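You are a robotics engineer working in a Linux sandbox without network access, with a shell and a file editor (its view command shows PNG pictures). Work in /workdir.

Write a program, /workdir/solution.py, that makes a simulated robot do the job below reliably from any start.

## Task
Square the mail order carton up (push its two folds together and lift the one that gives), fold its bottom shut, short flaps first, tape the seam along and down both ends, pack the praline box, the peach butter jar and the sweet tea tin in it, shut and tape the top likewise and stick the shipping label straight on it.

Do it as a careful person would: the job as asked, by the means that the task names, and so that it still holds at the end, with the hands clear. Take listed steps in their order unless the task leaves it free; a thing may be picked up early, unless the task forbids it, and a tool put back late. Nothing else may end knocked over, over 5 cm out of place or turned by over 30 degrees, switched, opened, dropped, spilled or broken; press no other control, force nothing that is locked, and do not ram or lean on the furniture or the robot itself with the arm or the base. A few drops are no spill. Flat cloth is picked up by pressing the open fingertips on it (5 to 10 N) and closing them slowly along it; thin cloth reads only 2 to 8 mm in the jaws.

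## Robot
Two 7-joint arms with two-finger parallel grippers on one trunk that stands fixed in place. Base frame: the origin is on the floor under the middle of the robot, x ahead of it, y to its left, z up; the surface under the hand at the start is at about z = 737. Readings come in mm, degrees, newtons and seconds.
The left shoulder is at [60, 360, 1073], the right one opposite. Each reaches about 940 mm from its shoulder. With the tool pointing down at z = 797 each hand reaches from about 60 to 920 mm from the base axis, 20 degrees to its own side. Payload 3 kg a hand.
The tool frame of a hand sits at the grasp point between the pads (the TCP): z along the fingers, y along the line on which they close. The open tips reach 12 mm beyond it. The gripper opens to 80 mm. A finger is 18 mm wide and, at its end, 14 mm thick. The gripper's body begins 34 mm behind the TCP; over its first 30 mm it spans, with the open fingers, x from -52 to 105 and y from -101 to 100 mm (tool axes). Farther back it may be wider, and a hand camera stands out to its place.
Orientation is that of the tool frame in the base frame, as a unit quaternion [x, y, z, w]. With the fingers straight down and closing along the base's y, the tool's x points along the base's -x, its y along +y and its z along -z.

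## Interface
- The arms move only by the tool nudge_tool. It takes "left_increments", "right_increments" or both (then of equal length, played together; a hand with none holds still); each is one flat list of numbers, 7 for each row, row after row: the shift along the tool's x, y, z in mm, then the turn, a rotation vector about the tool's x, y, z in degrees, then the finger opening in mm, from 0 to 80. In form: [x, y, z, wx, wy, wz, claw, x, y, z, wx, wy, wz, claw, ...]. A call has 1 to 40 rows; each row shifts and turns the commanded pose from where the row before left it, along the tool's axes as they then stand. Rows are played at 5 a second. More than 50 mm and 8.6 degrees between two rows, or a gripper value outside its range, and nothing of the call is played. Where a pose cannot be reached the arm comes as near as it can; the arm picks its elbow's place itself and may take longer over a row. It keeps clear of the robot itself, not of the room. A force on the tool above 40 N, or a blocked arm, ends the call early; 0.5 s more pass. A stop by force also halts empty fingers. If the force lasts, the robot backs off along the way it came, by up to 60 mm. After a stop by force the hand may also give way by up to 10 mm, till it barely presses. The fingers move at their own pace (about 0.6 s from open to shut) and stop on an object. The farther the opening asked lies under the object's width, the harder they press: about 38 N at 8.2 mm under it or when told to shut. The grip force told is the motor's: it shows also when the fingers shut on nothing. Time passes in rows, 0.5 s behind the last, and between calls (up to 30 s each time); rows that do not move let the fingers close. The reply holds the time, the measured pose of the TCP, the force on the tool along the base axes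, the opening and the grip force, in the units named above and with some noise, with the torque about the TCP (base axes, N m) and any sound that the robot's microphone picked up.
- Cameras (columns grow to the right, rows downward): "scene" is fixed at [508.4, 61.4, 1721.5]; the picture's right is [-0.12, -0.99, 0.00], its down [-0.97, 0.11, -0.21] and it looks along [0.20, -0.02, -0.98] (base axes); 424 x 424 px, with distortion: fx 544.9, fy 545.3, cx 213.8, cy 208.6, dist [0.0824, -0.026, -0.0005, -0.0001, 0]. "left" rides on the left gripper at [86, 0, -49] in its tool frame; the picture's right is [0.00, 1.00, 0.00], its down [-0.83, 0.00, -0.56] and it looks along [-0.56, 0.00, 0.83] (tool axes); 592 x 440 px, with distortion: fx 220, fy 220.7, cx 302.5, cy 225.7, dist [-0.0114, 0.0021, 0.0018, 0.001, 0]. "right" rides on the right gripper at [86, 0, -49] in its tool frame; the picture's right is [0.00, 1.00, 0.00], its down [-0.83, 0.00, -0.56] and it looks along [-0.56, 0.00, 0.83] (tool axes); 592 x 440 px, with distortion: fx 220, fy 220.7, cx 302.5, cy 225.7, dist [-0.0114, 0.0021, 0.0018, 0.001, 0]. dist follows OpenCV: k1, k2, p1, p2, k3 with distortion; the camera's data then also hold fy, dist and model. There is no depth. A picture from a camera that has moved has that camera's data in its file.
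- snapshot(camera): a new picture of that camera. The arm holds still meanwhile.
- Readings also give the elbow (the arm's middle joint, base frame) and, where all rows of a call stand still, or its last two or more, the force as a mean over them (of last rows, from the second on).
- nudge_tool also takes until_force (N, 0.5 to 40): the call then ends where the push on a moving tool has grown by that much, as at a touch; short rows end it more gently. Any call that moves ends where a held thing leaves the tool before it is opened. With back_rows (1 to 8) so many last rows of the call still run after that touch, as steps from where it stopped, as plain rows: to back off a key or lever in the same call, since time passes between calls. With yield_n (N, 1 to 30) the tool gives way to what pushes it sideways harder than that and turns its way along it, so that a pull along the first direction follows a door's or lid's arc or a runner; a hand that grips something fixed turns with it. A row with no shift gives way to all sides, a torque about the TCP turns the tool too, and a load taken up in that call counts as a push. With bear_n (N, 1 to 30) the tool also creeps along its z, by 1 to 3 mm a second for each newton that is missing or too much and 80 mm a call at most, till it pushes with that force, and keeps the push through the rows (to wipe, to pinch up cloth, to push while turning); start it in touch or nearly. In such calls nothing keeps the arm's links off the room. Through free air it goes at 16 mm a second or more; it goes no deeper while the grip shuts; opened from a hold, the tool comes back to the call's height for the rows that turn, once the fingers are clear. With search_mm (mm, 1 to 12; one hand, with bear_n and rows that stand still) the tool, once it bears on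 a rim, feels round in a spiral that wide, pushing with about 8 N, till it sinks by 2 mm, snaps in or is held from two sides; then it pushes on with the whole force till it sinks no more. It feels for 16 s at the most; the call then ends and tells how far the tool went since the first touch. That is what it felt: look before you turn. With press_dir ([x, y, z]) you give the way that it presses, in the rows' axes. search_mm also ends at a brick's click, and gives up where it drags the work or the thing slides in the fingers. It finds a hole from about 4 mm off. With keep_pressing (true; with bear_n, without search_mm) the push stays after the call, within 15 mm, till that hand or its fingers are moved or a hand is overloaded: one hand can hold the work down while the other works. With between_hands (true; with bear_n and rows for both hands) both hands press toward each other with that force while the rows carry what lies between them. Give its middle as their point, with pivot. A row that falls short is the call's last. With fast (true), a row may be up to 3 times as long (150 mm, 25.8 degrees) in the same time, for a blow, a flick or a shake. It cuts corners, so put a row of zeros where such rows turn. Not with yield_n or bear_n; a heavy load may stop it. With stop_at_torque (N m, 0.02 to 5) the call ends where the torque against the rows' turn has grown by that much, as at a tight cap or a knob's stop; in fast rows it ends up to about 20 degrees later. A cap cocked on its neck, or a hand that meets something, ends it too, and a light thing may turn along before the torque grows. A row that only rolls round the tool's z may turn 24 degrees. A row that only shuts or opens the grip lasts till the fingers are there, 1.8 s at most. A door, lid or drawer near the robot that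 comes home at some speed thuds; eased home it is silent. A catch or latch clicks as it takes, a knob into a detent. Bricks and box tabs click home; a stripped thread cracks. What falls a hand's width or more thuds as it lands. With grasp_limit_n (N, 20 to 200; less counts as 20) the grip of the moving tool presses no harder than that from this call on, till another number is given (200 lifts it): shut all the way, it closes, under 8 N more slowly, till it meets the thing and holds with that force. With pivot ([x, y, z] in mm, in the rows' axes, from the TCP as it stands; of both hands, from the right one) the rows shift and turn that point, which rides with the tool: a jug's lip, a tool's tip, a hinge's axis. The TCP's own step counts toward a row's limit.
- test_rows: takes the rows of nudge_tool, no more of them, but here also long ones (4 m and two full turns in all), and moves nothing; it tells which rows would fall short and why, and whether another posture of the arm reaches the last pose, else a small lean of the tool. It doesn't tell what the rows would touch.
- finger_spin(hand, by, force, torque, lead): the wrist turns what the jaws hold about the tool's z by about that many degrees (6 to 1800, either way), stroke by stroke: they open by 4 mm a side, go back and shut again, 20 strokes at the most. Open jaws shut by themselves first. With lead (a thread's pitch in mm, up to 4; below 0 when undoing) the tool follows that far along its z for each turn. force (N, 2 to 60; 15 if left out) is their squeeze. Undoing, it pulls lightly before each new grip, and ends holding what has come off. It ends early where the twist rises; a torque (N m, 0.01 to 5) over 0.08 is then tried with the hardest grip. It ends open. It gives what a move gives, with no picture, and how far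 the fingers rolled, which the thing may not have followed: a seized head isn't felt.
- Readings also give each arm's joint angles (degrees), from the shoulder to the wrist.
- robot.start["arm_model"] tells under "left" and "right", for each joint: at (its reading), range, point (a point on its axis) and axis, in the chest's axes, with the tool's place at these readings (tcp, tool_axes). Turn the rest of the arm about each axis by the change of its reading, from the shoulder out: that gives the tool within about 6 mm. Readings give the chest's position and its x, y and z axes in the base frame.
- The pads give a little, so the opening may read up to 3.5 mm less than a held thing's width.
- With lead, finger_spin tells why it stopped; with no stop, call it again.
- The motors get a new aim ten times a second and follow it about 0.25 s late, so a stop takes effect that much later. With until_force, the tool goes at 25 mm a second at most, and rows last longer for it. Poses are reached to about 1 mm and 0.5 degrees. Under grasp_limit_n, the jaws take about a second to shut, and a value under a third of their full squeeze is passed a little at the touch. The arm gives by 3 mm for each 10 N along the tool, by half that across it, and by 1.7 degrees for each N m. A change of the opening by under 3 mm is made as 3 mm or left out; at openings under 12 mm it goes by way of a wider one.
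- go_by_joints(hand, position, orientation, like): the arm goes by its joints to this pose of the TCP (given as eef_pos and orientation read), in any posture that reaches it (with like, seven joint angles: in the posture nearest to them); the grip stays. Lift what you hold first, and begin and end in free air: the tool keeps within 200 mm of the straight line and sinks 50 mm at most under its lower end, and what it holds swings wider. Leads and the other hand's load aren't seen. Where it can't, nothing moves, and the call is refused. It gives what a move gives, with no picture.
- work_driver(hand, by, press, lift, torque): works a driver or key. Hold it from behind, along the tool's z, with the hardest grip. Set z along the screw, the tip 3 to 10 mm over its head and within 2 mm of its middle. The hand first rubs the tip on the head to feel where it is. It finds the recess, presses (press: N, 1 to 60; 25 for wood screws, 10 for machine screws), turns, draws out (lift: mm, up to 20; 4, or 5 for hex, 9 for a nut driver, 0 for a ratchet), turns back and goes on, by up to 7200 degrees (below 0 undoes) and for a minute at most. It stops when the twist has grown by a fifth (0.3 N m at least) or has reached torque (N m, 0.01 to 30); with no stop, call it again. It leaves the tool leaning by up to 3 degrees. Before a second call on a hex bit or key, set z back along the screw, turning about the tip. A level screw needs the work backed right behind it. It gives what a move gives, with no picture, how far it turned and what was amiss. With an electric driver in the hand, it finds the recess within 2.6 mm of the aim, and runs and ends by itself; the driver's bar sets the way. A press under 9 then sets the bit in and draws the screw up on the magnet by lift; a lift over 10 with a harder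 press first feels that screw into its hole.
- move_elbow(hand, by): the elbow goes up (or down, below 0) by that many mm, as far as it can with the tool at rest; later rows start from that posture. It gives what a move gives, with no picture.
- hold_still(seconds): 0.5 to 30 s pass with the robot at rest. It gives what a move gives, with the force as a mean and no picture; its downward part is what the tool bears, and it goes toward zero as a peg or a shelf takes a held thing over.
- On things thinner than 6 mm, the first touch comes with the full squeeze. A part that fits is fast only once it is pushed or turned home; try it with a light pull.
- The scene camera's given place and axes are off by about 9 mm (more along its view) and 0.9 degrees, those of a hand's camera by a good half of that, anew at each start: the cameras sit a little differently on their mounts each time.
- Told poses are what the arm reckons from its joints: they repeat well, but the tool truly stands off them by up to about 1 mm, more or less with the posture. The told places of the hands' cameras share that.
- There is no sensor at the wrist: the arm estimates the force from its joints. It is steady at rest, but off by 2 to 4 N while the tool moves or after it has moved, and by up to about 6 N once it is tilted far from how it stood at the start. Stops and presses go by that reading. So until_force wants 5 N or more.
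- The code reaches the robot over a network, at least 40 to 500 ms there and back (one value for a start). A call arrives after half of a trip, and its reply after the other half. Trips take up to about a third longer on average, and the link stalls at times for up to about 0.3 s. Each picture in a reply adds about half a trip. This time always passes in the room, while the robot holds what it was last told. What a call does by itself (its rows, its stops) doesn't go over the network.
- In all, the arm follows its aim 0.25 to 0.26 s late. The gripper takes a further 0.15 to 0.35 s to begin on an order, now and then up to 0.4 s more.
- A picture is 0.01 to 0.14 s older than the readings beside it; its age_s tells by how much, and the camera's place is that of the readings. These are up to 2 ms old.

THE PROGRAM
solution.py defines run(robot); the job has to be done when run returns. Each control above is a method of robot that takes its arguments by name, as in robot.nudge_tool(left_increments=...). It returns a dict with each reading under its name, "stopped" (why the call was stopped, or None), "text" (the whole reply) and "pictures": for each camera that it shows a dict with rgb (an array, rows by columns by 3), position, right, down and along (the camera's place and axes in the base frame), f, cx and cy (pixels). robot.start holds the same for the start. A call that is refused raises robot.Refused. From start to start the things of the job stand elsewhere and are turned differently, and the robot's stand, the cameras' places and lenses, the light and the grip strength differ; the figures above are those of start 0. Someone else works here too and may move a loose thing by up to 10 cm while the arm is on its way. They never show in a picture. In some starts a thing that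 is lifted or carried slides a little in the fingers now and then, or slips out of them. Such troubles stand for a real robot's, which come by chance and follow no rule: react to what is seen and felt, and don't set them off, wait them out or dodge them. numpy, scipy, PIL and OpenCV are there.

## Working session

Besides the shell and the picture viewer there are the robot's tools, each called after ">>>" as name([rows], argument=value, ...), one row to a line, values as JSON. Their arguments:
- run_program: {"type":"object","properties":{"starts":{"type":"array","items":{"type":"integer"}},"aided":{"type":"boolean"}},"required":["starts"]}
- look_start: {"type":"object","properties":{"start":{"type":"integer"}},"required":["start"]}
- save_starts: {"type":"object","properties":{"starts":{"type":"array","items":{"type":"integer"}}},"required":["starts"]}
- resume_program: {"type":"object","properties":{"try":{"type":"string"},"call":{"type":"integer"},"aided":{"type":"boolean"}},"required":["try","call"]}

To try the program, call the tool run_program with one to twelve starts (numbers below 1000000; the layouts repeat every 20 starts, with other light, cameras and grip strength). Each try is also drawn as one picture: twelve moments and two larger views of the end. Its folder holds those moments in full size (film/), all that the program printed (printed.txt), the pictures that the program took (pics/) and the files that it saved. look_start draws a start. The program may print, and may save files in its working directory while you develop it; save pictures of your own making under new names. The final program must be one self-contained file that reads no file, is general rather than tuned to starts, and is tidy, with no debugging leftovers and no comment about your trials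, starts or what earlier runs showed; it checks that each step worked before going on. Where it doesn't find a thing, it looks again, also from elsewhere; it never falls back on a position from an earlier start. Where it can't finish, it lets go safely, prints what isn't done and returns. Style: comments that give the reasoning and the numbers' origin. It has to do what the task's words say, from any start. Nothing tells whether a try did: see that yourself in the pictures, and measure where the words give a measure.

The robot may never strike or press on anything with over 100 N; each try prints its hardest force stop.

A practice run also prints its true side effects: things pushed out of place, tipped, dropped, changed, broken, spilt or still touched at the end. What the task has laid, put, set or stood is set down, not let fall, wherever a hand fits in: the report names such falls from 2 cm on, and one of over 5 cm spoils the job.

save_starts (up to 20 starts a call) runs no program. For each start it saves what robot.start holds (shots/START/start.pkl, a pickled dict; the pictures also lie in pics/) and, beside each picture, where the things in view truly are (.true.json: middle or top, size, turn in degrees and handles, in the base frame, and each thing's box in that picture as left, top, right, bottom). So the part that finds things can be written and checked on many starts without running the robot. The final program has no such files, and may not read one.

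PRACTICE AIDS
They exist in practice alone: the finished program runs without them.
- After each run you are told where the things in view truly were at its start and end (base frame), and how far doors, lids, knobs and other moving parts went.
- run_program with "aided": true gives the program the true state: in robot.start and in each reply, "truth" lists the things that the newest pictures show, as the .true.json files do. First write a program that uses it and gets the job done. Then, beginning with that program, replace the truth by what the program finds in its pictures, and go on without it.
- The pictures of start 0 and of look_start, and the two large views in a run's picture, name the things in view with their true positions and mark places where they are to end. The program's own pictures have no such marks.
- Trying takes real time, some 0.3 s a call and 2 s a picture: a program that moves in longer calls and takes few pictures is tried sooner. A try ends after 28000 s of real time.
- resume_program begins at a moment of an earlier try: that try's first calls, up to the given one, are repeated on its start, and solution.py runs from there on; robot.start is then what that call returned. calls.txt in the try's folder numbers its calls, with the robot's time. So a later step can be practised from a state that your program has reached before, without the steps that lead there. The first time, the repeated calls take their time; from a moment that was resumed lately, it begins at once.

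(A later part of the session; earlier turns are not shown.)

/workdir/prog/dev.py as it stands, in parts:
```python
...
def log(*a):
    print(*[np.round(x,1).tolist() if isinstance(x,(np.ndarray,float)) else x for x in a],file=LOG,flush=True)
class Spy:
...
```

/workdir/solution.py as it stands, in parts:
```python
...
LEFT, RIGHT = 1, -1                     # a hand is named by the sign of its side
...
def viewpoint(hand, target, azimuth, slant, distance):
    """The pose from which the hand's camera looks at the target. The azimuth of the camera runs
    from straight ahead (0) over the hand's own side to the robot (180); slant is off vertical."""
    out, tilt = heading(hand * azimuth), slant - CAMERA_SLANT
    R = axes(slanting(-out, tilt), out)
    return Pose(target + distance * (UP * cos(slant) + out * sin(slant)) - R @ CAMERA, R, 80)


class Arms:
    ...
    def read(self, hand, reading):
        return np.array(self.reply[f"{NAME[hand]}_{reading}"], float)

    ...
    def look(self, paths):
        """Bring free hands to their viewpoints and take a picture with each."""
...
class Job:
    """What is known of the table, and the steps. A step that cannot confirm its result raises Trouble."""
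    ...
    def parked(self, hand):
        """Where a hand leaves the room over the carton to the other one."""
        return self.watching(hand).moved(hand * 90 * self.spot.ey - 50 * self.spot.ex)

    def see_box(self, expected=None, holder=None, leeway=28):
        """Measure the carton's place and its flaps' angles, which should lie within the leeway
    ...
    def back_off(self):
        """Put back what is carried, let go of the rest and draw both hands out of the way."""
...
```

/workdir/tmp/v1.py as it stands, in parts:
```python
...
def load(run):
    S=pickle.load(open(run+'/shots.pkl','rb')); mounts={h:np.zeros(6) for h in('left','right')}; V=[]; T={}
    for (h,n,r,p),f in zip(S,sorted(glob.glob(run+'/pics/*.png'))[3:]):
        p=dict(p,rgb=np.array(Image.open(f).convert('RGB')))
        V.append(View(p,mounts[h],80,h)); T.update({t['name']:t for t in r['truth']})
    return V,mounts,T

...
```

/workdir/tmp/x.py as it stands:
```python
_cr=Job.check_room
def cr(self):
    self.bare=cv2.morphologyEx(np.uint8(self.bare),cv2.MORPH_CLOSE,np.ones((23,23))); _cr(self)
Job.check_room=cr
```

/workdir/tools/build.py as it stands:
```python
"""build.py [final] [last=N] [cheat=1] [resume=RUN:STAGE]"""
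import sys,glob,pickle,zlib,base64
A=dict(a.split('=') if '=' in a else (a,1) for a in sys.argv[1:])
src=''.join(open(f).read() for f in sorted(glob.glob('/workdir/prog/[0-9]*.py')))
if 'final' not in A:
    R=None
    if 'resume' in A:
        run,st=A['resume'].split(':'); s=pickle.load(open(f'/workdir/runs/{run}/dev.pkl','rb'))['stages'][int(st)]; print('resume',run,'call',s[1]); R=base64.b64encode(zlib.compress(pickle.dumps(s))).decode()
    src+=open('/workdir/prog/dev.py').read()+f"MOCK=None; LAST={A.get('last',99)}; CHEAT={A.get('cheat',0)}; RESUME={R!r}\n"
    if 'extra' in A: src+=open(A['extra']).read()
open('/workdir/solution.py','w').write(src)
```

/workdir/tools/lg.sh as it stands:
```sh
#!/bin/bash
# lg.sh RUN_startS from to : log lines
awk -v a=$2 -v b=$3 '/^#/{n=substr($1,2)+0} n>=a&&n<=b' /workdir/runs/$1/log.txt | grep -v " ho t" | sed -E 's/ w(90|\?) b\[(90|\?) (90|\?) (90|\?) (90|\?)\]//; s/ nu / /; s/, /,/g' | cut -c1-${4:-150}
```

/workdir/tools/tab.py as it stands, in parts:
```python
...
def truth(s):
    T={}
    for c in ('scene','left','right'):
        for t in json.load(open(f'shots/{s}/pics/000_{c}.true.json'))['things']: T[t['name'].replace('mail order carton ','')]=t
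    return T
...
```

View /workdir/tmp/a.png

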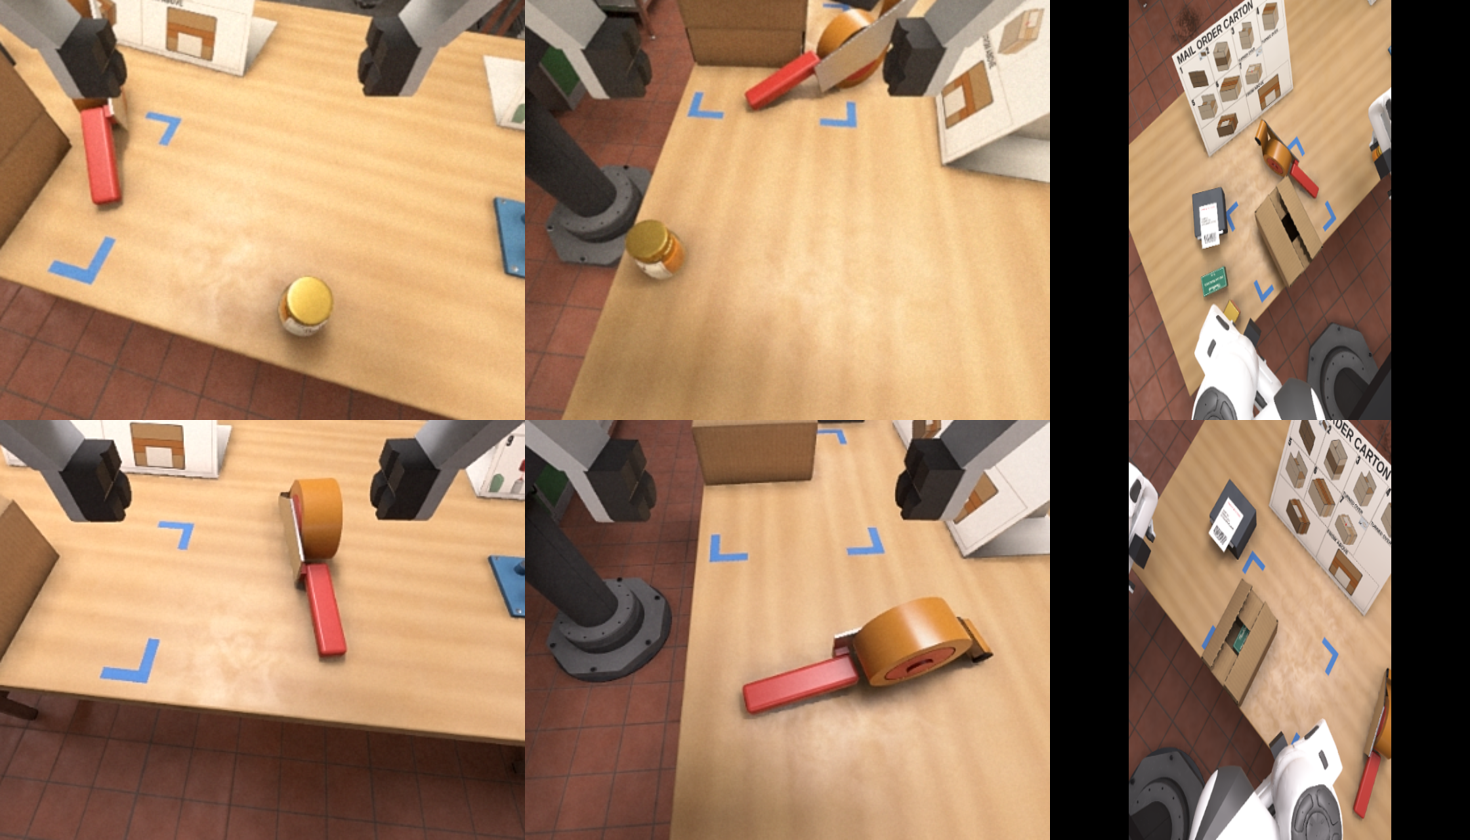

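```bash
cd /workdir && python - <<'E'
import re
for d in ('070_start200','070_start202','070_start203','071_start211','071_start212','071_start218'):
    C=[l.split() for l in open(f'runs/{d}/calls.txt')]; s=''.join({'nudge_tool':'n','snapshot':'S','hold_still':'h','test_rows':'t','go_by_joints':'g'}[c[3]] for c in C); T=[float(c[1]) for c in C]
    for m in re.finditer('nnnnnSn+g?hStn+hSnhSnn',s):
        k=m.end(); print(d,'grip call',k,T[k-1],' '.join(f'{s[i]}{T[i]-T[k-1]:.1f}' for i in range(k,min(k+12,len(s)))), s[k+12:k+70])
E
```

```text
070_start200 grip call 202 398.7 n1.8 n10.5 n12.1 n13.3 h14.4 S14.6 n17.7 n18.8 n19.6 n20.4 n21.2 n22.1 nnnnnnnnnnnnnnnnnnnnnnnnntnnnnnnnhSSnnhSnnhSSnhSnhSnhSnhSS
070_start200 grip call 437 843.7 n1.8 n10.4 n11.8 n13.3 h14.4 S14.5 n17.7 n18.7 n19.5 n20.3 n21.1 n22.0 nnnnnnnnnnnnnnnnnnnnnnnnntnnnnnnnghSSnnghSnnhSnhSSnhSgnnnn
070_start202 grip call 202 437.2 n2.0 n10.3 n11.9 n14.2 n15.8 n17.6 t17.9 n22.4 t22.7 n27.7 n29.3 h30.6 SSnhSnhSnhSnhSSnnnnnSnhStnnnnntntnnhSSnhSnhSnhSnhSSnnnnnSn
070_start203 grip call 182 383.6 n2.0 n10.9 n12.1 n13.4 h14.6 S14.8 n18.0 n19.1 n20.0 n20.9 n21.8 n22.6 nnnnnnnnnnnnnnnnnnnnnnnnnnntnnnnnnnhSSnnghSnnhSSnhSSnnnnnn
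070_start203 grip call 412 839.1 n1.9 n3.9 n5.6 n7.1 n9.6 n11.7 n13.2 n15.9 t16.1 n20.2 t20.4 n23.3 nhSSnhSnhSnhSnnnnnSnhStnnhSnhSnnnnnnhSnnnnnnnnnnnnnnnnnnnn
070_start203 grip call 456 914.5 n1.9 n10.6 n11.7 n13.0 h14.2 S14.4 n17.6 n18.7 n19.6 n20.5 n21.4 n22.3 nnnnnnnnnnnnnnnnnnnnnnnnnntnnnnnnnghSSnnghSnnhSnhSSnhSgnnn
071_start211 grip call 234 492.1 n1.9 n8.3 n10.0 n12.0 n13.6 n15.4 t15.7 n19.8 t20.1 n24.1 n25.6 h26.8 SSnhSnhSnhSnhSnhSnhSnntntnnhSSnhSnhSnhSnhSnhSnhSnntntnnhSS
071_start212 grip call 202 423.9 n1.9 n10.9 n12.8 n14.2 h15.4 S15.6 n18.9 n20.0 n21.1 n22.0 n23.1 n24.0 nnnnnnnnnnnnnnnnnnnnnnnnnntnnnnnnnhSSnnhSnnhSSnhSSnnnnnnnn
071_start212 grip call 428 890.6 n1.9 n4.0 n5.8 n7.4 n10.0 n12.1 n13.6 n16.4 t16.6 n20.6 t20.8 n24.0 nhSSnhSnhSnhSnhSnghSnhSnntntnnhSSnhSnhSnhSnhSnhSnhSnntntnn
071_start218 grip call 202 390.1 n1.8 n10.3 n11.2 n12.4 h13.4 S13.5 n16.5 n17.5 n18.2 n19.0 n19.7 n20.4 nnnnnnnnnnnnnnnnnnnnnnnnnnnnnnnnntnnnnnnnhSSnnghSnnhSSnhSS
071_start218 grip call 438 821.9 n1.7 n9.9 n11.0 h12.1 S12.1 n15.2 n16.1 n16.9 n17.8 n18.6 n19.3 n20.1 nnnnnnnnnnnnnnnnnnnnnnnnnntnnnnnnnntntnnghSSnhSnhSnhSnnnnn
```

```bash
cd /workdir && export OMP_NUM_THREADS=1 && bash tools/lg.sh 062_start113 195 204 230; cat > tools/drop_src.py <<'E'

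# practice only: let the gun fall after so many rows of its carry
_ga=Spy.__getattr__
def _getattr(s,name):
    f=_ga(s,name)
    if name!='nudge_tool': return f
    def g(**k):
        D=vars(s)
        if 'drops' not in D:
            p=np.array(s.start['pictures']['left']['position']) if 'left' in s.start.get('pictures',{}) else np.zeros(3)
            D['drops']=list(next((n for q,n in DROPS if q is None or np.linalg.norm(p-q)<2),[])); D['rows']=0
        names=[x.name for x in traceback.extract_stack()]
        if RIGHT not in s.job.arms.held: D['rows']=0
        elif s.drops and ('take_gun' in names or 'lay_tape' in names) and 'right_increments' in k:
            rows=np.reshape(k['right_increments'],(-1,7)); n=s.drops[0]-s.rows; D['rows']+=len(rows)
            if n<len(rows):
                log('== DROP',s.drops.pop(0)); rows=np.vstack([rows[:n+3],np.zeros((4,7))]); rows[n:,6]=27
                f(right_increments=rows.ravel().tolist()); r=f(right_increments=[0]*14)
                return dict(r,stopped='(right hand): the held thing left')
        return f(**k)
    return g
Spy.__getattr__=_getattr
E
cat > tools/drops.py <<'E'
"""drops.py START:N,N ... [+file] -> tmp/x.py"""
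import sys,glob,json
T=[]; more=''
for a in sys.argv[1:]:
    if a[0]=='+': more+=open(a[1:]).read(); continue
    s,n=a.split(':'); T.append((None if s=='any' else json.load(open(glob.glob(f'/workdir/runs/07[01]_start{s}/pics/000_left.json')[0]))['position'],eval(f'[{n}]')))
open('/workdir/tmp/x.py','w').write(open('/workdir/tools/drop_src.py').read()+f'DROPS={T}\n'+more)
E
cat > tmp/look.py <<'E'
_rec=Job.recover
def recover(self):
    if not self.gun_home or self.box.angles[LEFT]<80: return _rec(self)
    self.back_off(); self.see_box(leeway=90); spy=self.arms.robot; sp=self.spot
    for h,t,az,sl,d in ((RIGHT,(90,-330),170,25,430),(RIGHT,(110,-220),90,25,400),(RIGHT,(230,-60),150,38,420),(LEFT,(230,40),150,38,420)):
        try:
            v=self.arms.look({h:viewpoint(h,sp(*t,30),az,sl,d),-h:self.parked(-h)})[0]
            log('  VIEW',v.index,spy.now.get('red tape gun'))
        except Trouble as e: log('  VIEW',t,e)
    log('== GUN',{k:spy.truth['red tape gun'][k] for k in('centre','yaw','tilt')},'spot',sp.origin,'home',self.gun_home.origin)
    raise KeyboardInterrupt
Job.recover=recover
E
python tools/drops.py 200:11 201:17 204:23 205:29 206:35 207:41 208:47 209:54 210:60 +tmp/look.py && python tools/build.py extra=tmp/x.py && python -c "import ast;ast.parse(open('solution.py').read())"
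```

```text
#195 take_gun:1552 t393 l[0,-2,10]F[1,-2,17]w51 r[0,0,0]F[1,-2,-5]w22 t[0 ? ? 3] in[674,20,901] y-9 
#196 take_gun:1554 t402 l[0,-2,10]F[1,-2,17]w51 r[1,2,-2]F[3,-3,-6]w22 t[0 ? ? 3] in[674,20,901] y-9 
#197 take_gun:1554 t403 l[0,-2,10]F[-1,0,16]w51 r[1,2,-1]F[3,-2,-4]w22 t[0 ? ? 2] in[674,19,901] y-9 
#198 take_gun:1555 t405 l[0,-3,10]F[-1,-1,16]w51 r[1,1,-1]F[2,-2,-5]w22 t[0 ? ? 2] in[674,19,901] y-9 
  ROLLER 40 [-1.5,-0.5] s0.56
#201 lay_tape:1598 t409 l[0,-3,13]F[2,-2,6]w52 r[1,2,15]F[4,-2,-1]w0 w90 b[89 89 86 85] t[0 ? 1 2] in[674,18,901] y-9 {'stopped': 'stopped in row 11 (right hand): the held thing left the tool; the commanded pose is now the measure
== TROUBLE Trouble('it has slipped out of the right hand') ['tape:1540','lay_tape:1598','move:288','call:258']
#202 back_off:1024 t411 l[0,0,0]F[0,-2,7]w52 r[0,0,0]F[4,-2,-1]w14 w90 b[89 89 86 85] t[0 ? 1 2] in[674,18,901] y-9 
#203 back_off:1024 t413 l[0,-1,3]F[0,-2,6]w66 r[0,0,0]F[4,-1,-1]w14 w90 b[89 89 82 80] t[0 ? 2 1] in[674,18,901] y-9 
#204 back_off:1027 t414 l[0,0,-4]F[0,-2,2]w66 r[0,0,0]F[4,-2,-1]w14 w90 b[87 87 55 52] t[0 ? 1 1] in[659,23,901] y-10 
```

>>> run_program(starts=[200,201,202,204,205,206,207,208,209,210,211,212], aided=true)

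```text
start 200: the program ran to its end; ended at 440 s after 234 calls; force stops 0; side effects: none; picture: runs/072_start200/film.png
truly, at the start (base frame, mm): praline box middle [664.0, 274.0, 767.0], turned -36.0 degrees; mail order carton inside top [691.0, 16.0, 821.0], turned -108.0 degrees; peach butter jar middle [596.0, -358.0, 780.0], turned -73.0 degrees; sweet tea tin middle [669.0, 162.0, 781.0], turned 84.0 degrees; shipping label middle [783.0, 249.0, 822.0], turned -105.0 degrees; mail order carton back bottom flap middle [609.0, -105.0, 758.0], turned to 0.0 degrees (shut 90.0, open 0.0); mail order carton right bottom flap middle [604.0, -135.0, 751.0], turned to -0.0 degrees (shut 90.0, open 0.0); mail order carton back wall middle [691.0, -131.0, 758.0], turned to 178.0 degrees (shut 90.0, open 0.0); mail order carton front bottom flap middle [651.0, 28.0, 749.0], turned to 0.0 degrees (shut 90.0, open 0.0); mail order carton left bottom flap middle [664.0, 56.0, 755.0], turned to 0.0 degrees (shut 90.0, open 0.0); mail order carton back top flap middle [774.0, -157.0, 758.0], turned to 0.0 degrees (shut 90.0, open 0.0); mail order carton left wall middle [743.0, 31.0, 755.0], turned to 2.0 degrees (shut 90.0, open 0.0); mail order carton front top flap middle [816.0, -24.0, 749.0], turned to 0.0 degrees (shut 90.0, open 0.0); mail order carton left top flap middle [821.0, 6.0, 755.0], turned to 0.0 degrees (shut 90.0, open 0.0); red tape gun middle [757.0, -391.0, 776.0], turned 30.0 degrees
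truly, at the end (base frame, mm): mail order carton middle [635.0, -79.0, 869.0], turned -8.0 degrees; praline box middle [663.0, 278.0, 767.0], turned -6.0 degrees; mail order carton inside top [644.0, -8.0, 913.0], turned -8.0 degrees; peach butter jar middle [584.0, -423.0, 780.0], turned -73.0 degrees; sweet tea tin middle [701.0, 350.0, 781.0], turned 84.0 degrees; shipping label middle [783.0, 249.0, 822.0], turned -105.0 degrees; mail order carton back bottom flap middle [651.0, 35.0, 941.0], turned to 51.7 degrees (shut 90.0, open 0.0); mail order carton right bottom flap middle [710.0, -17.0, 917.0], turned to 87.0 degrees (shut 90.0, open 0.0); mail order carton front bottom flap middle [639.0, -52.0, 941.0], turned to 51.8 degrees (shut 90.0, open 0.0); mail order carton back wall middle [654.0, 63.0, 869.0], turned to 90.3 degrees (shut 90.0, open 0.0); mail order carton right wall middle [746.0, -21.0, 869.0], turned to 89.7 degrees (shut 90.0, open 0.0); mail order carton left bottom flap middle [579.0, 0.0, 917.0], turned to 87.0 degrees (shut 90.0, open 0.0); mail order carton left wall middle [544.0, 5.0, 869.0], turned to 89.7 degrees (shut 90.0, open 0.0); mail order carton back top flap middle [654.0, 62.0, 782.0], turned to 1.4 degrees (shut 90.0, open 0.0); label feeder middle [813.0, 241.0, 785.0], turned -105.0 degrees; mail order carton front top flap middle [635.0, -79.0, 782.0], turned to 0.6 degrees (shut 90.0, open 0.0)
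truly, parts that move: mail order carton back bottom flap turns from 90 (shut) to 0 (open) degrees: 0 at the start, -3.4 to 90.3 on the way, 51.7 at the end; mail order carton right bottom flap turns from 90 (shut) to 0 (open) degrees: -0 at the start, -0 to 99 on the way, 87 at the end; mail order carton back wall turns from 90 (shut) to 0 (open) degrees: 178 at the start, 45 to 178 on the way, 90.3 at the end; mail order carton front bottom flap turns from 90 (shut) to 0 (open) degrees: 0 at the start, -1.8 to 90.3 on the way, 51.8 at the end; mail order carton left bottom flap turns from 90 (shut) to 0 (open) degrees: 0 at the start, 0 to 101.7 on the way, 87 at the end; mail order carton back top flap turns from 90 (shut) to 0 (open) degrees: 0 at the start, 0 to 8.3 on the way, 1.4 at the end; mail order carton left wall turns from 90 (shut) to 0 (open) degrees: 2 at the start, 2 to 135 on the way, 89.7 at the end; mail order carton front top flap turns from 90 (shut) to 0 (open) degrees: 0 at the start, -0.5 to 1.6 on the way, 0.6 at the end
Trying to tape the bottom: it has slipped out of the right hand.

start 201: the program ran to its end; ended at 472 s after 256 calls; force stops 0; side effects: none; picture: runs/072_start201/film.png
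truly, at the start (base frame, mm): mail order carton middle [709.0, -55.0, 748.0], turned -94.0 degrees; praline box middle [729.0, 164.0, 767.0], turned -61.0 degrees; mail order carton inside top [665.0, -52.0, 820.0], turned -94.0 degrees; peach butter jar middle [605.0, -369.0, 780.0], turned -84.0 degrees; sweet tea tin middle [617.0, 191.0, 780.0], turned -99.0 degrees; shipping label middle [832.0, 143.0, 822.0], turned -94.0 degrees; mail order carton back bottom flap middle [615.0, -189.0, 757.0], turned to 0.0 degrees (shut 90.0, open 0.0); mail order carton back wall middle [701.0, -194.0, 757.0], turned to 178.0 degrees (shut 90.0, open 0.0); label feeder middle [863.0, 141.0, 784.0], turned -94.0 degrees; red tape gun middle [739.0, -443.0, 776.0], turned 6.0 degrees; mail order carton back top flap middle [787.0, -200.0, 757.0], turned to 0.0 degrees (shut 90.0, open 0.0); mail order carton left bottom flap middle [629.0, -20.0, 755.0], turned to 0.0 degrees (shut 90.0, open 0.0); mail order carton left wall middle [711.0, -25.0, 755.0], turned to 2.0 degrees (shut 90.0, open 0.0); mail order carton front bottom flap middle [623.0, -49.0, 748.0], turned to 0.0 degrees (shut 90.0, open 0.0); mail order carton left top flap middle [794.0, -30.0, 755.0], turned to 0.0 degrees (shut 90.0, open 0.0); mail order carton front top flap middle [796.0, -60.0, 748.0], turned to 0.0 degrees (shut 90.0, open 0.0)
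truly, at the end (base frame, mm): mail order carton middle [624.0, -109.0, 868.0], turned -5.0 degrees; praline box middle [731.0, 290.0, 767.0], turned -61.0 degrees; mail order carton inside top [631.0, -38.0, 913.0], turned -5.0 degrees; peach butter jar middle [591.0, -543.0, 780.0], turned -83.0 degrees; shipping label middle [832.0, 143.0, 822.0], turned -94.0 degrees; mail order carton back bottom flap middle [636.0, 6.0, 941.0], turned to 51.6 degrees (shut 90.0, open 0.0); mail order carton right bottom flap middle [697.0, -44.0, 917.0], turned to 87.0 degrees (shut 90.0, open 0.0); mail order carton front bottom flap middle [627.0, -81.0, 941.0], turned to 51.7 degrees (shut 90.0, open 0.0); mail order carton back wall middle [638.0, 34.0, 868.0], turned to 90.2 degrees (shut 90.0, open 0.0); mail order carton left bottom flap middle [565.0, -32.0, 917.0], turned to 87.0 degrees (shut 90.0, open 0.0); mail order carton left wall middle [530.0, -28.0, 868.0], turned to 89.8 degrees (shut 90.0, open 0.0); mail order carton back top flap middle [638.0, 33.0, 782.0], turned to 1.2 degrees (shut 90.0, open 0.0); label feeder middle [863.0, 141.0, 784.0], turned -94.0 degrees; mail order carton front top flap middle [624.0, -109.0, 782.0], turned to 0.5 degrees (shut 90.0, open 0.0); mail order carton left top flap middle [530.0, -28.0, 786.0], turned to 0.3 degrees (shut 90.0, open 0.0); red tape gun middle [751.0, -380.0, 776.0], turned 16.0 degrees
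truly, parts that move: mail order carton back bottom flap turns from 90 (shut) to 0 (open) degrees: 0 at the start, -4.2 to 90.3 on the way, 51.6 at the end; mail order carton back wall turns from 90 (shut) to 0 (open) degrees: 178 at the start, 45.3 to 178 on the way, 90.2 at the end; mail order carton back top flap turns from 90 (shut) to 0 (open) degrees: 0 at the start, 0 to 8.8 on the way, 1.2 at the end; mail order carton left bottom flap turns from 90 (shut) to 0 (open) degrees: 0 at the start, 0 to 101 on the way, 87 at the end; mail order carton left wall turns from 90 (shut) to 0 (open) degrees: 2 at the start, 2 to 134.7 on the way, 89.8 at the end; mail order carton front bottom flap turns from 90 (shut) to 0 (open) degrees: 0 at the start, -1.5 to 90.3 on the way, 51.7 at the end; mail order carton left top flap turns from 90 (shut) to 0 (open) degrees: 0 at the start, 0 to 0.3 on the way, 0.3 at the end; mail order carton front top flap turns from 90 (shut) to 0 (open) degrees: 0 at the start, -0.5 to 1.7 on the way, 0.5 at the end
Trying to tape the bottom: it has slipped out of the right hand.

start 202: the program ran to its end; ended at 1124 s after 516 calls; force stops 0; side effects: none; picture: runs/072_start202/film.png
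truly, at the start (base frame, mm): mail order carton middle [701.0, 49.0, 732.0], turned -100.0 degrees; praline box middle [691.0, 300.0, 751.0], turned -85.0 degrees; mail order carton inside top [657.0, 57.0, 804.0], turned -100.0 degrees; peach butter jar middle [626.0, -241.0, 764.0], turned -58.0 degrees; sweet tea tin middle [908.0, 158.0, 764.0], turned -66.0 degrees; shipping label middle [835.0, 303.0, 806.0], turned -77.0 degrees; mail order carton right bottom flap middle [589.0, -103.0, 735.0], turned to -0.0 degrees (shut 90.0, open 0.0); mail order carton right wall middle [670.0, -118.0, 735.0], turned to 2.0 degrees (shut 90.0, open 0.0); mail order carton back bottom flap middle [591.0, -73.0, 741.0], turned to 0.0 degrees (shut 90.0, open 0.0); mail order carton back wall middle [676.0, -88.0, 741.0], turned to 178.0 degrees (shut 90.0, open 0.0); mail order carton back top flap middle [760.0, -104.0, 741.0], turned to 0.0 degrees (shut 90.0, open 0.0); red tape gun middle [851.0, -313.0, 760.0], turned -7.0 degrees; mail order carton front bottom flap middle [616.0, 65.0, 732.0], turned to 0.0 degrees (shut 90.0, open 0.0); mail order carton left bottom flap middle [625.0, 94.0, 739.0], turned to 0.0 degrees (shut 90.0, open 0.0); mail order carton left wall middle [706.0, 79.0, 739.0], turned to 2.0 degrees (shut 90.0, open 0.0); mail order carton front top flap middle [786.0, 34.0, 732.0], turned to 0.0 degrees (shut 90.0, open 0.0)
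truly, at the end (base frame, mm): mail order carton middle [657.0, -61.0, 783.0], turned 175.0 degrees; shipping label middle [656.0, -21.0, 836.0], turned -95.0 degrees; mail order carton front top flap middle [660.0, -25.0, 833.0], turned to 90.2 degrees (shut 90.0, open 0.0); mail order carton back top flap middle [666.0, 47.0, 833.0], turned to 90.3 degrees (shut 90.0, open 0.0); mail order carton right top flap middle [597.0, 16.0, 830.0], turned to 89.9 degrees (shut 90.0, open 0.0); mail order carton left top flap middle [729.0, 5.0, 830.0], turned to 89.9 degrees (shut 90.0, open 0.0); mail order carton back wall middle [669.0, 83.0, 783.0], turned to 90.2 degrees (shut 90.0, open 0.0); mail order carton right wall middle [561.0, 19.0, 783.0], turned to 89.8 degrees (shut 90.0, open 0.0); mail order carton left wall middle [764.0, 3.0, 783.0], turned to 89.8 degrees (shut 90.0, open 0.0); label feeder middle [865.0, 310.0, 768.0], turned -77.0 degrees; red tape gun middle [853.0, -312.0, 760.0], turned -7.0 degrees
truly, parts that move: mail order carton right bottom flap turns from 90 (shut) to 0 (open) degrees: -0 at the start, -0 to 99.2 on the way, 89.7 at the end; mail order carton right wall turns from 90 (shut) to 0 (open) degrees: 2 at the start, 2 to 134.7 on the way, 89.8 at the end; mail order carton back bottom flap turns from 90 (shut) to 0 (open) degrees: 0 at the start, -1.8 to 90.3 on the way, 90 at the end; mail order carton back wall turns from 90 (shut) to 0 (open) degrees: 178 at the start, 45.3 to 178 on the way, 90.2 at the end; mail order carton back top flap turns from 90 (shut) to 0 (open) degrees: 0 at the start, -114.4 to 90.4 on the way, 90.3 at the end; mail order carton front bottom flap turns from 90 (shut) to 0 (open) degrees: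 0 at the start, -1.3 to 90.3 on the way, 90 at the end; mail order carton left bottom flap turns from 90 (shut) to 0 (open) degrees: 0 at the start, 0 to 101.2 on the way, 89.7 at the end; mail order carton left wall turns from 90 (shut) to 0 (open) degrees: 2 at the start, 2 to 134.7 on the way, 89.8 at the end

start 204: the program ran to its end; ended at 500 s after 234 calls; force stops 0; side effects: mo gun on the floor; picture: runs/072_start204/film.png
truly, at the start (base frame, mm): mail order carton middle [676.0, 11.0, 735.0], turned -72.0 degrees; praline box middle [616.0, 284.0, 753.0], turned 143.0 degrees; mail order carton inside top [634.0, -3.0, 806.0], turned -72.0 degrees; peach butter jar middle [633.0, -285.0, 766.0], turned -60.0 degrees; sweet tea tin middle [613.0, 180.0, 766.0], turned -162.0 degrees; shipping label middle [749.0, 266.0, 808.0], turned -74.0 degrees; label feeder middle [779.0, 274.0, 770.0], turned -74.0 degrees; mail order carton back bottom flap middle [637.0, -149.0, 744.0], turned to 0.0 degrees (shut 90.0, open 0.0); mail order carton right bottom flap middle [650.0, -176.0, 737.0], turned to -0.0 degrees (shut 90.0, open 0.0); mail order carton back wall middle [719.0, -123.0, 744.0], turned to 178.0 degrees (shut 90.0, open 0.0); mail order carton left wall middle [667.0, 39.0, 741.0], turned to 2.0 degrees (shut 90.0, open 0.0); mail order carton right wall middle [728.0, -151.0, 737.0], turned to 2.0 degrees (shut 90.0, open 0.0); mail order carton left bottom flap middle [589.0, 14.0, 741.0], turned to 0.0 degrees (shut 90.0, open 0.0); mail order carton left top flap middle [745.0, 64.0, 741.0], turned to 0.0 degrees (shut 90.0, open 0.0); mail order carton front bottom flap middle [594.0, -16.0, 735.0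], turned to 0.0 degrees (shut 90.0, open 0.0); mail order carton back top flap middle [801.0, -96.0, 744.0], turned to 0.0 degrees (shut 90.0, open 0.0)
truly, at the end (base frame, mm): mail order carton middle [599.0, -90.0, 854.0], turned 2.0 degrees; praline box middle [612.0, 278.0, 753.0], turned 173.0 degrees; mail order carton inside top [596.0, -18.0, 899.0], turned 2.0 degrees; peach butter jar middle [875.0, -272.0, 759.0], turned -80.0 degrees; sweet tea tin middle [669.0, 357.0, 766.0], turned -162.0 degrees; shipping label middle [749.0, 266.0, 808.0], turned -74.0 degrees; mail order carton back bottom flap middle [595.0, 26.0, 927.0], turned to 51.8 degrees (shut 90.0, open 0.0); mail order carton right bottom flap middle [662.0, -15.0, 903.0], turned to 87.0 degrees (shut 90.0, open 0.0); mail order carton back wall middle [593.0, 54.0, 854.0], turned to 90.3 degrees (shut 90.0, open 0.0); mail order carton right wall middle [698.0, -14.0, 854.0], turned to 89.7 degrees (shut 90.0, open 0.0); mail order carton front bottom flap middle [598.0, -62.0, 927.0], turned to 51.8 degrees (shut 90.0, open 0.0); mail order carton left bottom flap middle [530.0, -21.0, 903.0], turned to 87.0 degrees (shut 90.0, open 0.0); mail order carton right top flap middle [698.0, -14.0, 772.0], turned to 0.0 degrees (shut 90.0, open 0.0); mail order carton back top flap middle [594.0, 53.0, 768.0], turned to 1.4 degrees (shut 90.0, open 0.0); mail order carton left wall middle [494.0, -22.0, 854.0], turned to 89.7 degrees (shut 90.0, open 0.0); label feeder middle [779.0, 274.0, 770.0], turned -74.0 degrees
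truly, parts that move: mail order carton back bottom flap turns from 90 (shut) to 0 (open) degrees: 0 at the start, -1.9 to 90.3 on the way, 51.8 at the end; mail order carton right bottom flap turns from 90 (shut) to 0 (open) degrees: -0 at the start, -0 to 100 on the way, 87 at the end; mail order carton back wall turns from 90 (shut) to 0 (open) degrees: 178 at the start, 45 to 178 on the way, 90.3 at the end; mail order carton left wall turns from 90 (shut) to 0 (open) degrees: 2 at the start, 2 to 135 on the way, 89.7 at the end; mail order carton right wall turns from 90 (shut) to 0 (open) degrees: 2 at the start, 2 to 135 on the way, 89.7 at the end; mail order carton left bottom flap turns from 90 (shut) to 0 (open) degrees: 0 at the start, 0 to 100 on the way, 87 at the end; mail order carton left top flap turns from 90 (shut) to 0 (open) degrees: 0 at the start, 0 to 0.5 on the way, 0.4 at the end; mail order carton front bottom flap turns from 90 (shut) to 0 (open) degrees: 0 at the start, -1.3 to 90.3 on the way, 51.8 at the end
Trying to tape the bottom: it has slipped out of the right hand.

start 205: the program ran to its end; ended at 466 s after 235 calls; force stops 1, the hardest at 40 N; side effects: none; picture: runs/072_start205/film.png
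truly, at the start (base frame, mm): mail order carton middle [658.0, 35.0, 750.0], turned -88.0 degrees; praline box middle [711.0, 241.0, 768.0], turned -26.0 degrees; mail order carton inside top [614.0, 33.0, 822.0], turned -88.0 degrees; peach butter jar middle [675.0, -259.0, 781.0], turned -88.0 degrees; sweet tea tin middle [605.0, 257.0, 782.0], turned 162.0 degrees; shipping label middle [815.0, 241.0, 823.0], turned -84.0 degrees; mail order carton back bottom flap middle [578.0, -108.0, 759.0], turned to 0.0 degrees (shut 90.0, open 0.0); mail order carton back wall middle [664.0, -105.0, 759.0], turned to 178.0 degrees (shut 90.0, open 0.0); mail order carton front bottom flap middle [572.0, 32.0, 750.0], turned to 0.0 degrees (shut 90.0, open 0.0); mail order carton back top flap middle [750.0, -101.0, 759.0], turned to 0.0 degrees (shut 90.0, open 0.0); mail order carton left bottom flap middle [574.0, 62.0, 756.0], turned to 0.0 degrees (shut 90.0, open 0.0); red tape gun middle [730.0, -347.0, 777.0], turned 14.0 degrees; mail order carton left wall middle [657.0, 65.0, 756.0], turned to 2.0 degrees (shut 90.0, open 0.0); mail order carton front top flap middle [744.0, 39.0, 750.0], turned to 0.0 degrees (shut 90.0, open 0.0); mail order carton left top flap middle [739.0, 69.0, 756.0], turned to 0.0 degrees (shut 90.0, open 0.0)
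truly, at the end (base frame, mm): mail order carton middle [608.0, -50.0, 870.0], turned 2.0 degrees; praline box middle [667.0, 345.0, 768.0], turned -26.0 degrees; mail order carton inside top [605.0, 22.0, 914.0], turned 2.0 degrees; peach butter jar middle [622.0, -467.0, 781.0], turned -88.0 degrees; sweet tea tin middle [609.0, 284.0, 782.0], turned 163.0 degrees; shipping label middle [815.0, 241.0, 823.0], turned -84.0 degrees; mail order carton back bottom flap middle [605.0, 65.0, 942.0], turned to 51.9 degrees (shut 90.0, open 0.0); mail order carton right bottom flap middle [672.0, 24.0, 918.0], turned to 87.4 degrees (shut 90.0, open 0.0); mail order carton right wall middle [708.0, 25.0, 870.0], turned to 89.2 degrees (shut 90.0, open 0.0); mail order carton back wall middle [604.0, 94.0, 870.0], turned to 90.8 degrees (shut 90.0, open 0.0); mail order carton front bottom flap middle [607.0, -22.0, 942.0], turned to 52.0 degrees (shut 90.0, open 0.0); mail order carton left bottom flap middle [540.0, 19.0, 918.0], turned to 87.4 degrees (shut 90.0, open 0.0); mail order carton back top flap middle [604.0, 93.0, 783.0], turned to 1.3 degrees (shut 90.0, open 0.0); mail order carton left wall middle [504.0, 18.0, 870.0], turned to 89.2 degrees (shut 90.0, open 0.0); label feeder middle [846.0, 245.0, 786.0], turned -84.0 degrees; mail order carton front top flap middle [608.0, -50.0, 783.0], turned to 0.9 degrees (shut 90.0, open 0.0)
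truly, parts that move: mail order carton back bottom flap turns from 90 (shut) to 0 (open) degrees: 0 at the start, -2.5 to 90.3 on the way, 51.9 at the end; mail order carton back wall turns from 90 (shut) to 0 (open) degrees: 178 at the start, 45 to 178 on the way, 90.8 at the end; mail order carton front bottom flap turns from 90 (shut) to 0 (open) degrees: 0 at the start, -3.6 to 90.3 on the way, 52 at the end; mail order carton back top flap turns from 90 (shut) to 0 (open) degrees: 0 at the start, 0 to 3 on the way, 1.3 at the end; mail order carton left bottom flap turns from 90 (shut) to 0 (open) degrees: 0 at the start, 0 to 101.5 on the way, 87.4 at the end; mail order carton left wall turns from 90 (shut) to 0 (open) degrees: 2 at the start, 2 to 135 on the way, 89.2 at the end; mail order carton front top flap turns from 90 (shut) to 0 (open) degrees: 0 at the start, -0.2 to 2.3 on the way, 0.9 at the end; mail order carton left top flap turns from 90 (shut) to 0 (open) degrees: 0 at the start, 0 to 0.3 on the way, 0.3 at the end
Trying to tape the bottom: it has slipped out of the right hand.

start 206: the program ran to its end; ended at 526 s after 234 calls; force stops 0; side effects: none; picture: runs/072_start206/film.png
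truly, at the start (base frame, mm): mail order carton middle [690.0, -88.0, 745.0], turned -108.0 degrees; praline box middle [727.0, 209.0, 763.0], turned -144.0 degrees; mail order carton inside top [647.0, -74.0, 816.0], turned -108.0 degrees; peach butter jar middle [555.0, -423.0, 776.0], turned -94.0 degrees; sweet tea tin middle [622.0, 118.0, 776.0], turned -64.0 degrees; shipping label middle [834.0, 131.0, 818.0], turned -92.0 degrees; mail order carton back bottom flap middle [564.0, -194.0, 754.0], turned to 0.0 degrees (shut 90.0, open 0.0); mail order carton right bottom flap middle [558.0, -224.0, 747.0], turned to -0.0 degrees (shut 90.0, open 0.0); mail order carton back wall middle [646.0, -221.0, 754.0], turned to 178.0 degrees (shut 90.0, open 0.0); mail order carton back top flap middle [728.0, -248.0, 754.0], turned to 0.0 degrees (shut 90.0, open 0.0); mail order carton front bottom flap middle [608.0, -61.0, 745.0], turned to 0.0 degrees (shut 90.0, open 0.0); mail order carton left bottom flap middle [621.0, -34.0, 751.0], turned to 0.0 degrees (shut 90.0, open 0.0); mail order carton left wall middle [699.0, -59.0, 751.0], turned to 2.0 degrees (shut 90.0, open 0.0); mail order carton front top flap middle [772.0, -115.0, 745.0], turned to 0.0 degrees (shut 90.0, open 0.0); mail order carton left top flap middle [777.0, -85.0, 751.0], turned to 0.0 degrees (shut 90.0, open 0.0); label feeder middle [865.0, 130.0, 780.0], turned -92.0 degrees
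truly, at the end (base frame, mm): mail order carton middle [605.0, -126.0, 864.0], turned -7.0 degrees; praline box middle [724.0, 232.0, 763.0], turned -114.0 degrees; mail order carton inside top [614.0, -54.0, 909.0], turned -7.0 degrees; peach butter jar middle [550.0, -459.0, 776.0], turned -94.0 degrees; sweet tea tin middle [616.0, 227.0, 776.0], turned -65.0 degrees; shipping label middle [834.0, 131.0, 818.0], turned -92.0 degrees; mail order carton back bottom flap middle [620.0, -11.0, 937.0], turned to 51.7 degrees (shut 90.0, open 0.0); mail order carton right bottom flap middle [680.0, -62.0, 913.0], turned to 87.0 degrees (shut 90.0, open 0.0); mail order carton front bottom flap middle [609.0, -98.0, 937.0], turned to 51.7 degrees (shut 90.0, open 0.0); mail order carton back wall middle [623.0, 17.0, 864.0], turned to 90.2 degrees (shut 90.0, open 0.0); mail order carton right wall middle [715.0, -67.0, 864.0], turned to 89.8 degrees (shut 90.0, open 0.0); mail order carton left bottom flap middle [548.0, -46.0, 913.0], turned to 87.0 degrees (shut 90.0, open 0.0); mail order carton left wall middle [513.0, -42.0, 864.0], turned to 89.8 degrees (shut 90.0, open 0.0); mail order carton back top flap middle [623.0, 16.0, 778.0], turned to 1.3 degrees (shut 90.0, open 0.0); label feeder middle [865.0, 130.0, 780.0], turned -92.0 degrees; mail order carton front top flap middle [605.0, -125.0, 778.0], turned to 0.9 degrees (shut 90.0, open 0.0)
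truly, parts that move: mail order carton back bottom flap turns from 90 (shut) to 0 (open) degrees: 0 at the start, -2.6 to 90.3 on the way, 51.7 at the end; mail order carton right bottom flap turns from 90 (shut) to 0 (open) degrees: -0 at the start, -0 to 99.2 on the way, 87 at the end; mail order carton back wall turns from 90 (shut) to 0 (open) degrees: 178 at the start, 45 to 178 on the way, 90.2 at the end; mail order carton back top flap turns from 90 (shut) to 0 (open) degrees: 0 at the start, 0 to 2.8 on the way, 1.3 at the end; mail order carton front bottom flap turns from 90 (shut) to 0 (open) degrees: 0 at the start, -0.8 to 90.3 on the way, 51.7 at the end; mail order carton left bottom flap turns from 90 (shut) to 0 (open) degrees: 0 at the start, 0 to 100.4 on the way, 87 at the end; mail order carton left wall turns from 90 (shut) to 0 (open) degrees: 2 at the start, 2 to 135 on the way, 89.8 at the end; mail order carton front top flap turns from 90 (shut) to 0 (open) degrees: 0 at the start, -0.4 to 2.3 on the way, 0.9 at the end
Trying to tape the bottom: it has slipped out of the right hand.

start 207: the program ran to its end; ended at 415 s after 204 calls; force stops 0; side effects: none; picture: runs/072_start207/film.png
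truly, at the start (base frame, mm): mail order carton middle [677.0, 137.0, 738.0], turned -83.0 degrees; praline box middle [666.0, 416.0, 756.0], turned 90.0 degrees; mail order carton inside top [633.0, 132.0, 809.0], turned -83.0 degrees; peach butter jar middle [632.0, -191.0, 769.0], turned -73.0 degrees; sweet tea tin middle [574.0, 354.0, 769.0], turned 162.0 degrees; shipping label middle [762.0, 354.0, 811.0], turned -83.0 degrees; mail order carton right bottom flap middle [616.0, -42.0, 740.0], turned to -0.0 degrees (shut 90.0, open 0.0); mail order carton back bottom flap middle [609.0, -12.0, 746.0], turned to 0.0 degrees (shut 90.0, open 0.0); mail order carton right wall middle [698.0, -32.0, 740.0], turned to 2.0 degrees (shut 90.0, open 0.0); mail order carton left bottom flap middle [592.0, 157.0, 744.0], turned to 0.0 degrees (shut 90.0, open 0.0); mail order carton back wall middle [694.0, -2.0, 746.0], turned to 178.0 degrees (shut 90.0, open 0.0); mail order carton front bottom flap middle [592.0, 127.0, 738.0], turned to 0.0 degrees (shut 90.0, open 0.0); red tape gun middle [777.0, -240.0, 765.0], turned 17.0 degrees; mail order carton left wall middle [674.0, 167.0, 744.0], turned to 2.0 degrees (shut 90.0, open 0.0); mail order carton right top flap middle [780.0, -22.0, 740.0], turned to -0.0 degrees (shut 90.0, open 0.0); mail order carton back top flap middle [780.0, 9.0, 746.0], turned to 0.0 degrees (shut 90.0, open 0.0)
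truly, at the end (base frame, mm): mail order carton middle [605.0, -27.0, 857.0], turned -7.0 degrees; praline box middle [666.0, 416.0, 756.0], turned 90.0 degrees; mail order carton inside top [614.0, 45.0, 902.0], turned -7.0 degrees; peach butter jar middle [687.0, -358.0, 769.0], turned -73.0 degrees; sweet tea tin middle [574.0, 354.0, 769.0], turned 162.0 degrees; shipping label middle [762.0, 354.0, 811.0], turned -83.0 degrees; mail order carton back bottom flap middle [619.0, 88.0, 930.0], turned to 51.6 degrees (shut 90.0, open 0.0); mail order carton right bottom flap middle [679.0, 37.0, 906.0], turned to 86.9 degrees (shut 90.0, open 0.0); mail order carton front bottom flap middle [609.0, 1.0, 930.0], turned to 51.6 degrees (shut 90.0, open 0.0); mail order carton back wall middle [622.0, 116.0, 857.0], turned to 90.1 degrees (shut 90.0, open 0.0); mail order carton right wall middle [715.0, 33.0, 857.0], turned to 89.9 degrees (shut 90.0, open 0.0); mail order carton left bottom flap middle [548.0, 52.0, 906.0], turned to 86.9 degrees (shut 90.0, open 0.0); mail order carton left wall middle [513.0, 57.0, 857.0], turned to 89.9 degrees (shut 90.0, open 0.0); mail order carton back top flap middle [622.0, 115.0, 771.0], turned to 1.5 degrees (shut 90.0, open 0.0); mail order carton right top flap middle [715.0, 33.0, 775.0], turned to -0.0 degrees (shut 90.0, open 0.0); mail order carton front top flap middle [605.0, -26.0, 771.0], turned to 0.3 degrees (shut 90.0, open 0.0)
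truly, parts that move: mail order carton right bottom flap turns from 90 (shut) to 0 (open) degrees: -0 at the start, -0 to 98.4 on the way, 86.9 at the end; mail order carton back bottom flap turns from 90 (shut) to 0 (open) degrees: 0 at the start, -1.8 to 90.3 on the way, 51.6 at the end; mail order carton right wall turns from 90 (shut) to 0 (open) degrees: 2 at the start, 2 to 133.8 on the way, 89.9 at the end; mail order carton left bottom flap turns from 90 (shut) to 0 (open) degrees: 0 at the start, 0 to 99.9 on the way, 86.9 at the end; mail order carton back wall turns from 90 (shut) to 0 (open) degrees: 178 at the start, 46.2 to 178 on the way, 90.1 at the end; mail order carton front bottom flap turns from 90 (shut) to 0 (open) degrees: 0 at the start, -1.5 to 90.3 on the way, 51.6 at the end; mail order carton left wall turns from 90 (shut) to 0 (open) degrees: 2 at the start, 2 to 133.8 on the way, 89.9 at the end; mail order carton right top flap turns from 90 (shut) to 0 (open) degrees: -0 at the start, -0 to -0 on the way, -0 at the end
Trying to tape the bottom: increments must be a list of 7 to 280 entries.

start 208: the program ran to its end; ended at 479 s after 215 calls; force stops 0; side effects: none; picture: runs/072_start208/film.png
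truly, at the start (base frame, mm): mail order carton middle [706.0, -15.0, 733.0], turned -92.0 degrees; praline box middle [689.0, 283.0, 751.0], turned -7.0 degrees; mail order carton inside top [661.0, -14.0, 805.0], turned -92.0 degrees; peach butter jar middle [621.0, -304.0, 764.0], turned -63.0 degrees; sweet tea tin middle [682.0, 153.0, 765.0], turned 124.0 degrees; shipping label middle [830.0, 188.0, 806.0], turned -88.0 degrees; mail order carton back bottom flap middle [614.0, -152.0, 742.0], turned to 0.0 degrees (shut 90.0, open 0.0); mail order carton back wall middle [701.0, -155.0, 742.0], turned to 178.0 degrees (shut 90.0, open 0.0); mail order carton front bottom flap middle [619.0, -12.0, 733.0], turned to 0.0 degrees (shut 90.0, open 0.0); mail order carton back top flap middle [787.0, -158.0, 742.0], turned to 0.0 degrees (shut 90.0, open 0.0); mail order carton left bottom flap middle [624.0, 18.0, 739.0], turned to 0.0 degrees (shut 90.0, open 0.0); mail order carton left wall middle [707.0, 15.0, 739.0], turned to 2.0 degrees (shut 90.0, open 0.0); mail order carton front top flap middle [792.0, -18.0, 733.0], turned to 0.0 degrees (shut 90.0, open 0.0); red tape gun middle [714.0, -440.0, 760.0], turned -1.0 degrees; mail order carton left top flap middle [789.0, 12.0, 739.0], turned to 0.0 degrees (shut 90.0, open 0.0); label feeder middle [861.0, 189.0, 769.0], turned -88.0 degrees
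truly, at the end (base frame, mm): mail order carton middle [599.0, -92.0, 853.0], turned -8.0 degrees; praline box middle [689.0, 283.0, 751.0], turned -7.0 degrees; mail order carton inside top [608.0, -21.0, 897.0], turned -8.0 degrees; peach butter jar middle [774.0, -328.0, 764.0], turned -63.0 degrees; sweet tea tin middle [801.0, 316.0, 765.0], turned 124.0 degrees; shipping label middle [830.0, 188.0, 806.0], turned -88.0 degrees; mail order carton back bottom flap middle [615.0, 23.0, 925.0], turned to 51.8 degrees (shut 90.0, open 0.0); mail order carton right bottom flap middle [675.0, -29.0, 901.0], turned to 87.1 degrees (shut 90.0, open 0.0); mail order carton front bottom flap middle [603.0, -64.0, 925.0], turned to 51.9 degrees (shut 90.0, open 0.0); mail order carton back wall middle [619.0, 50.0, 853.0], turned to 90.4 degrees (shut 90.0, open 0.0); mail order carton left bottom flap middle [543.0, -12.0, 901.0], turned to 87.1 degrees (shut 90.0, open 0.0); mail order carton left wall middle [508.0, -7.0, 853.0], turned to 89.6 degrees (shut 90.0, open 0.0); mail order carton right top flap middle [710.0, -34.0, 770.0], turned to -1.1 degrees (shut 90.0, open 0.0); mail order carton back top flap middle [619.0, 49.0, 766.0], turned to 1.4 degrees (shut 90.0, open 0.0); label feeder middle [861.0, 189.0, 769.0], turned -88.0 degrees; red tape gun middle [931.0, -57.0, 808.0], turned 173.0 degrees
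truly, parts that move: mail order carton back bottom flap turns from 90 (shut) to 0 (open) degrees: 0 at the start, -1.5 to 90.3 on the way, 51.8 at the end; mail order carton back wall turns from 90 (shut) to 0 (open) degrees: 178 at the start, 45 to 178 on the way, 90.4 at the end; mail order carton front bottom flap turns from 90 (shut) to 0 (open) degrees: 0 at the start, -0.7 to 90.3 on the way, 51.9 at the end; mail order carton back top flap turns from 90 (shut) to 0 (open) degrees: 0 at the start, 0 to 3 on the way, 1.4 at the end; mail order carton left bottom flap turns from 90 (shut) to 0 (open) degrees: 0 at the start, 0 to 101.1 on the way, 87.1 at the end; mail order carton left wall turns from 90 (shut) to 0 (open) degrees: 2 at the start, 2 to 135 on the way, 89.6 at the end; mail order carton front top flap turns from 90 (shut) to 0 (open) degrees: 0 at the start, -0.4 to 1.6 on the way, 0.3 at the end; mail order carton left top flap turns from 90 (shut) to 0 (open) degrees: 0 at the start, 0 to 0.2 on the way, 0.2 at the end
Trying to tape the bottom: it has slipped out of the right hand.

start 209: the program ran to its end; ended at 481 s after 254 calls; force stops 0; side effects: none; picture: runs/072_start209/film.png
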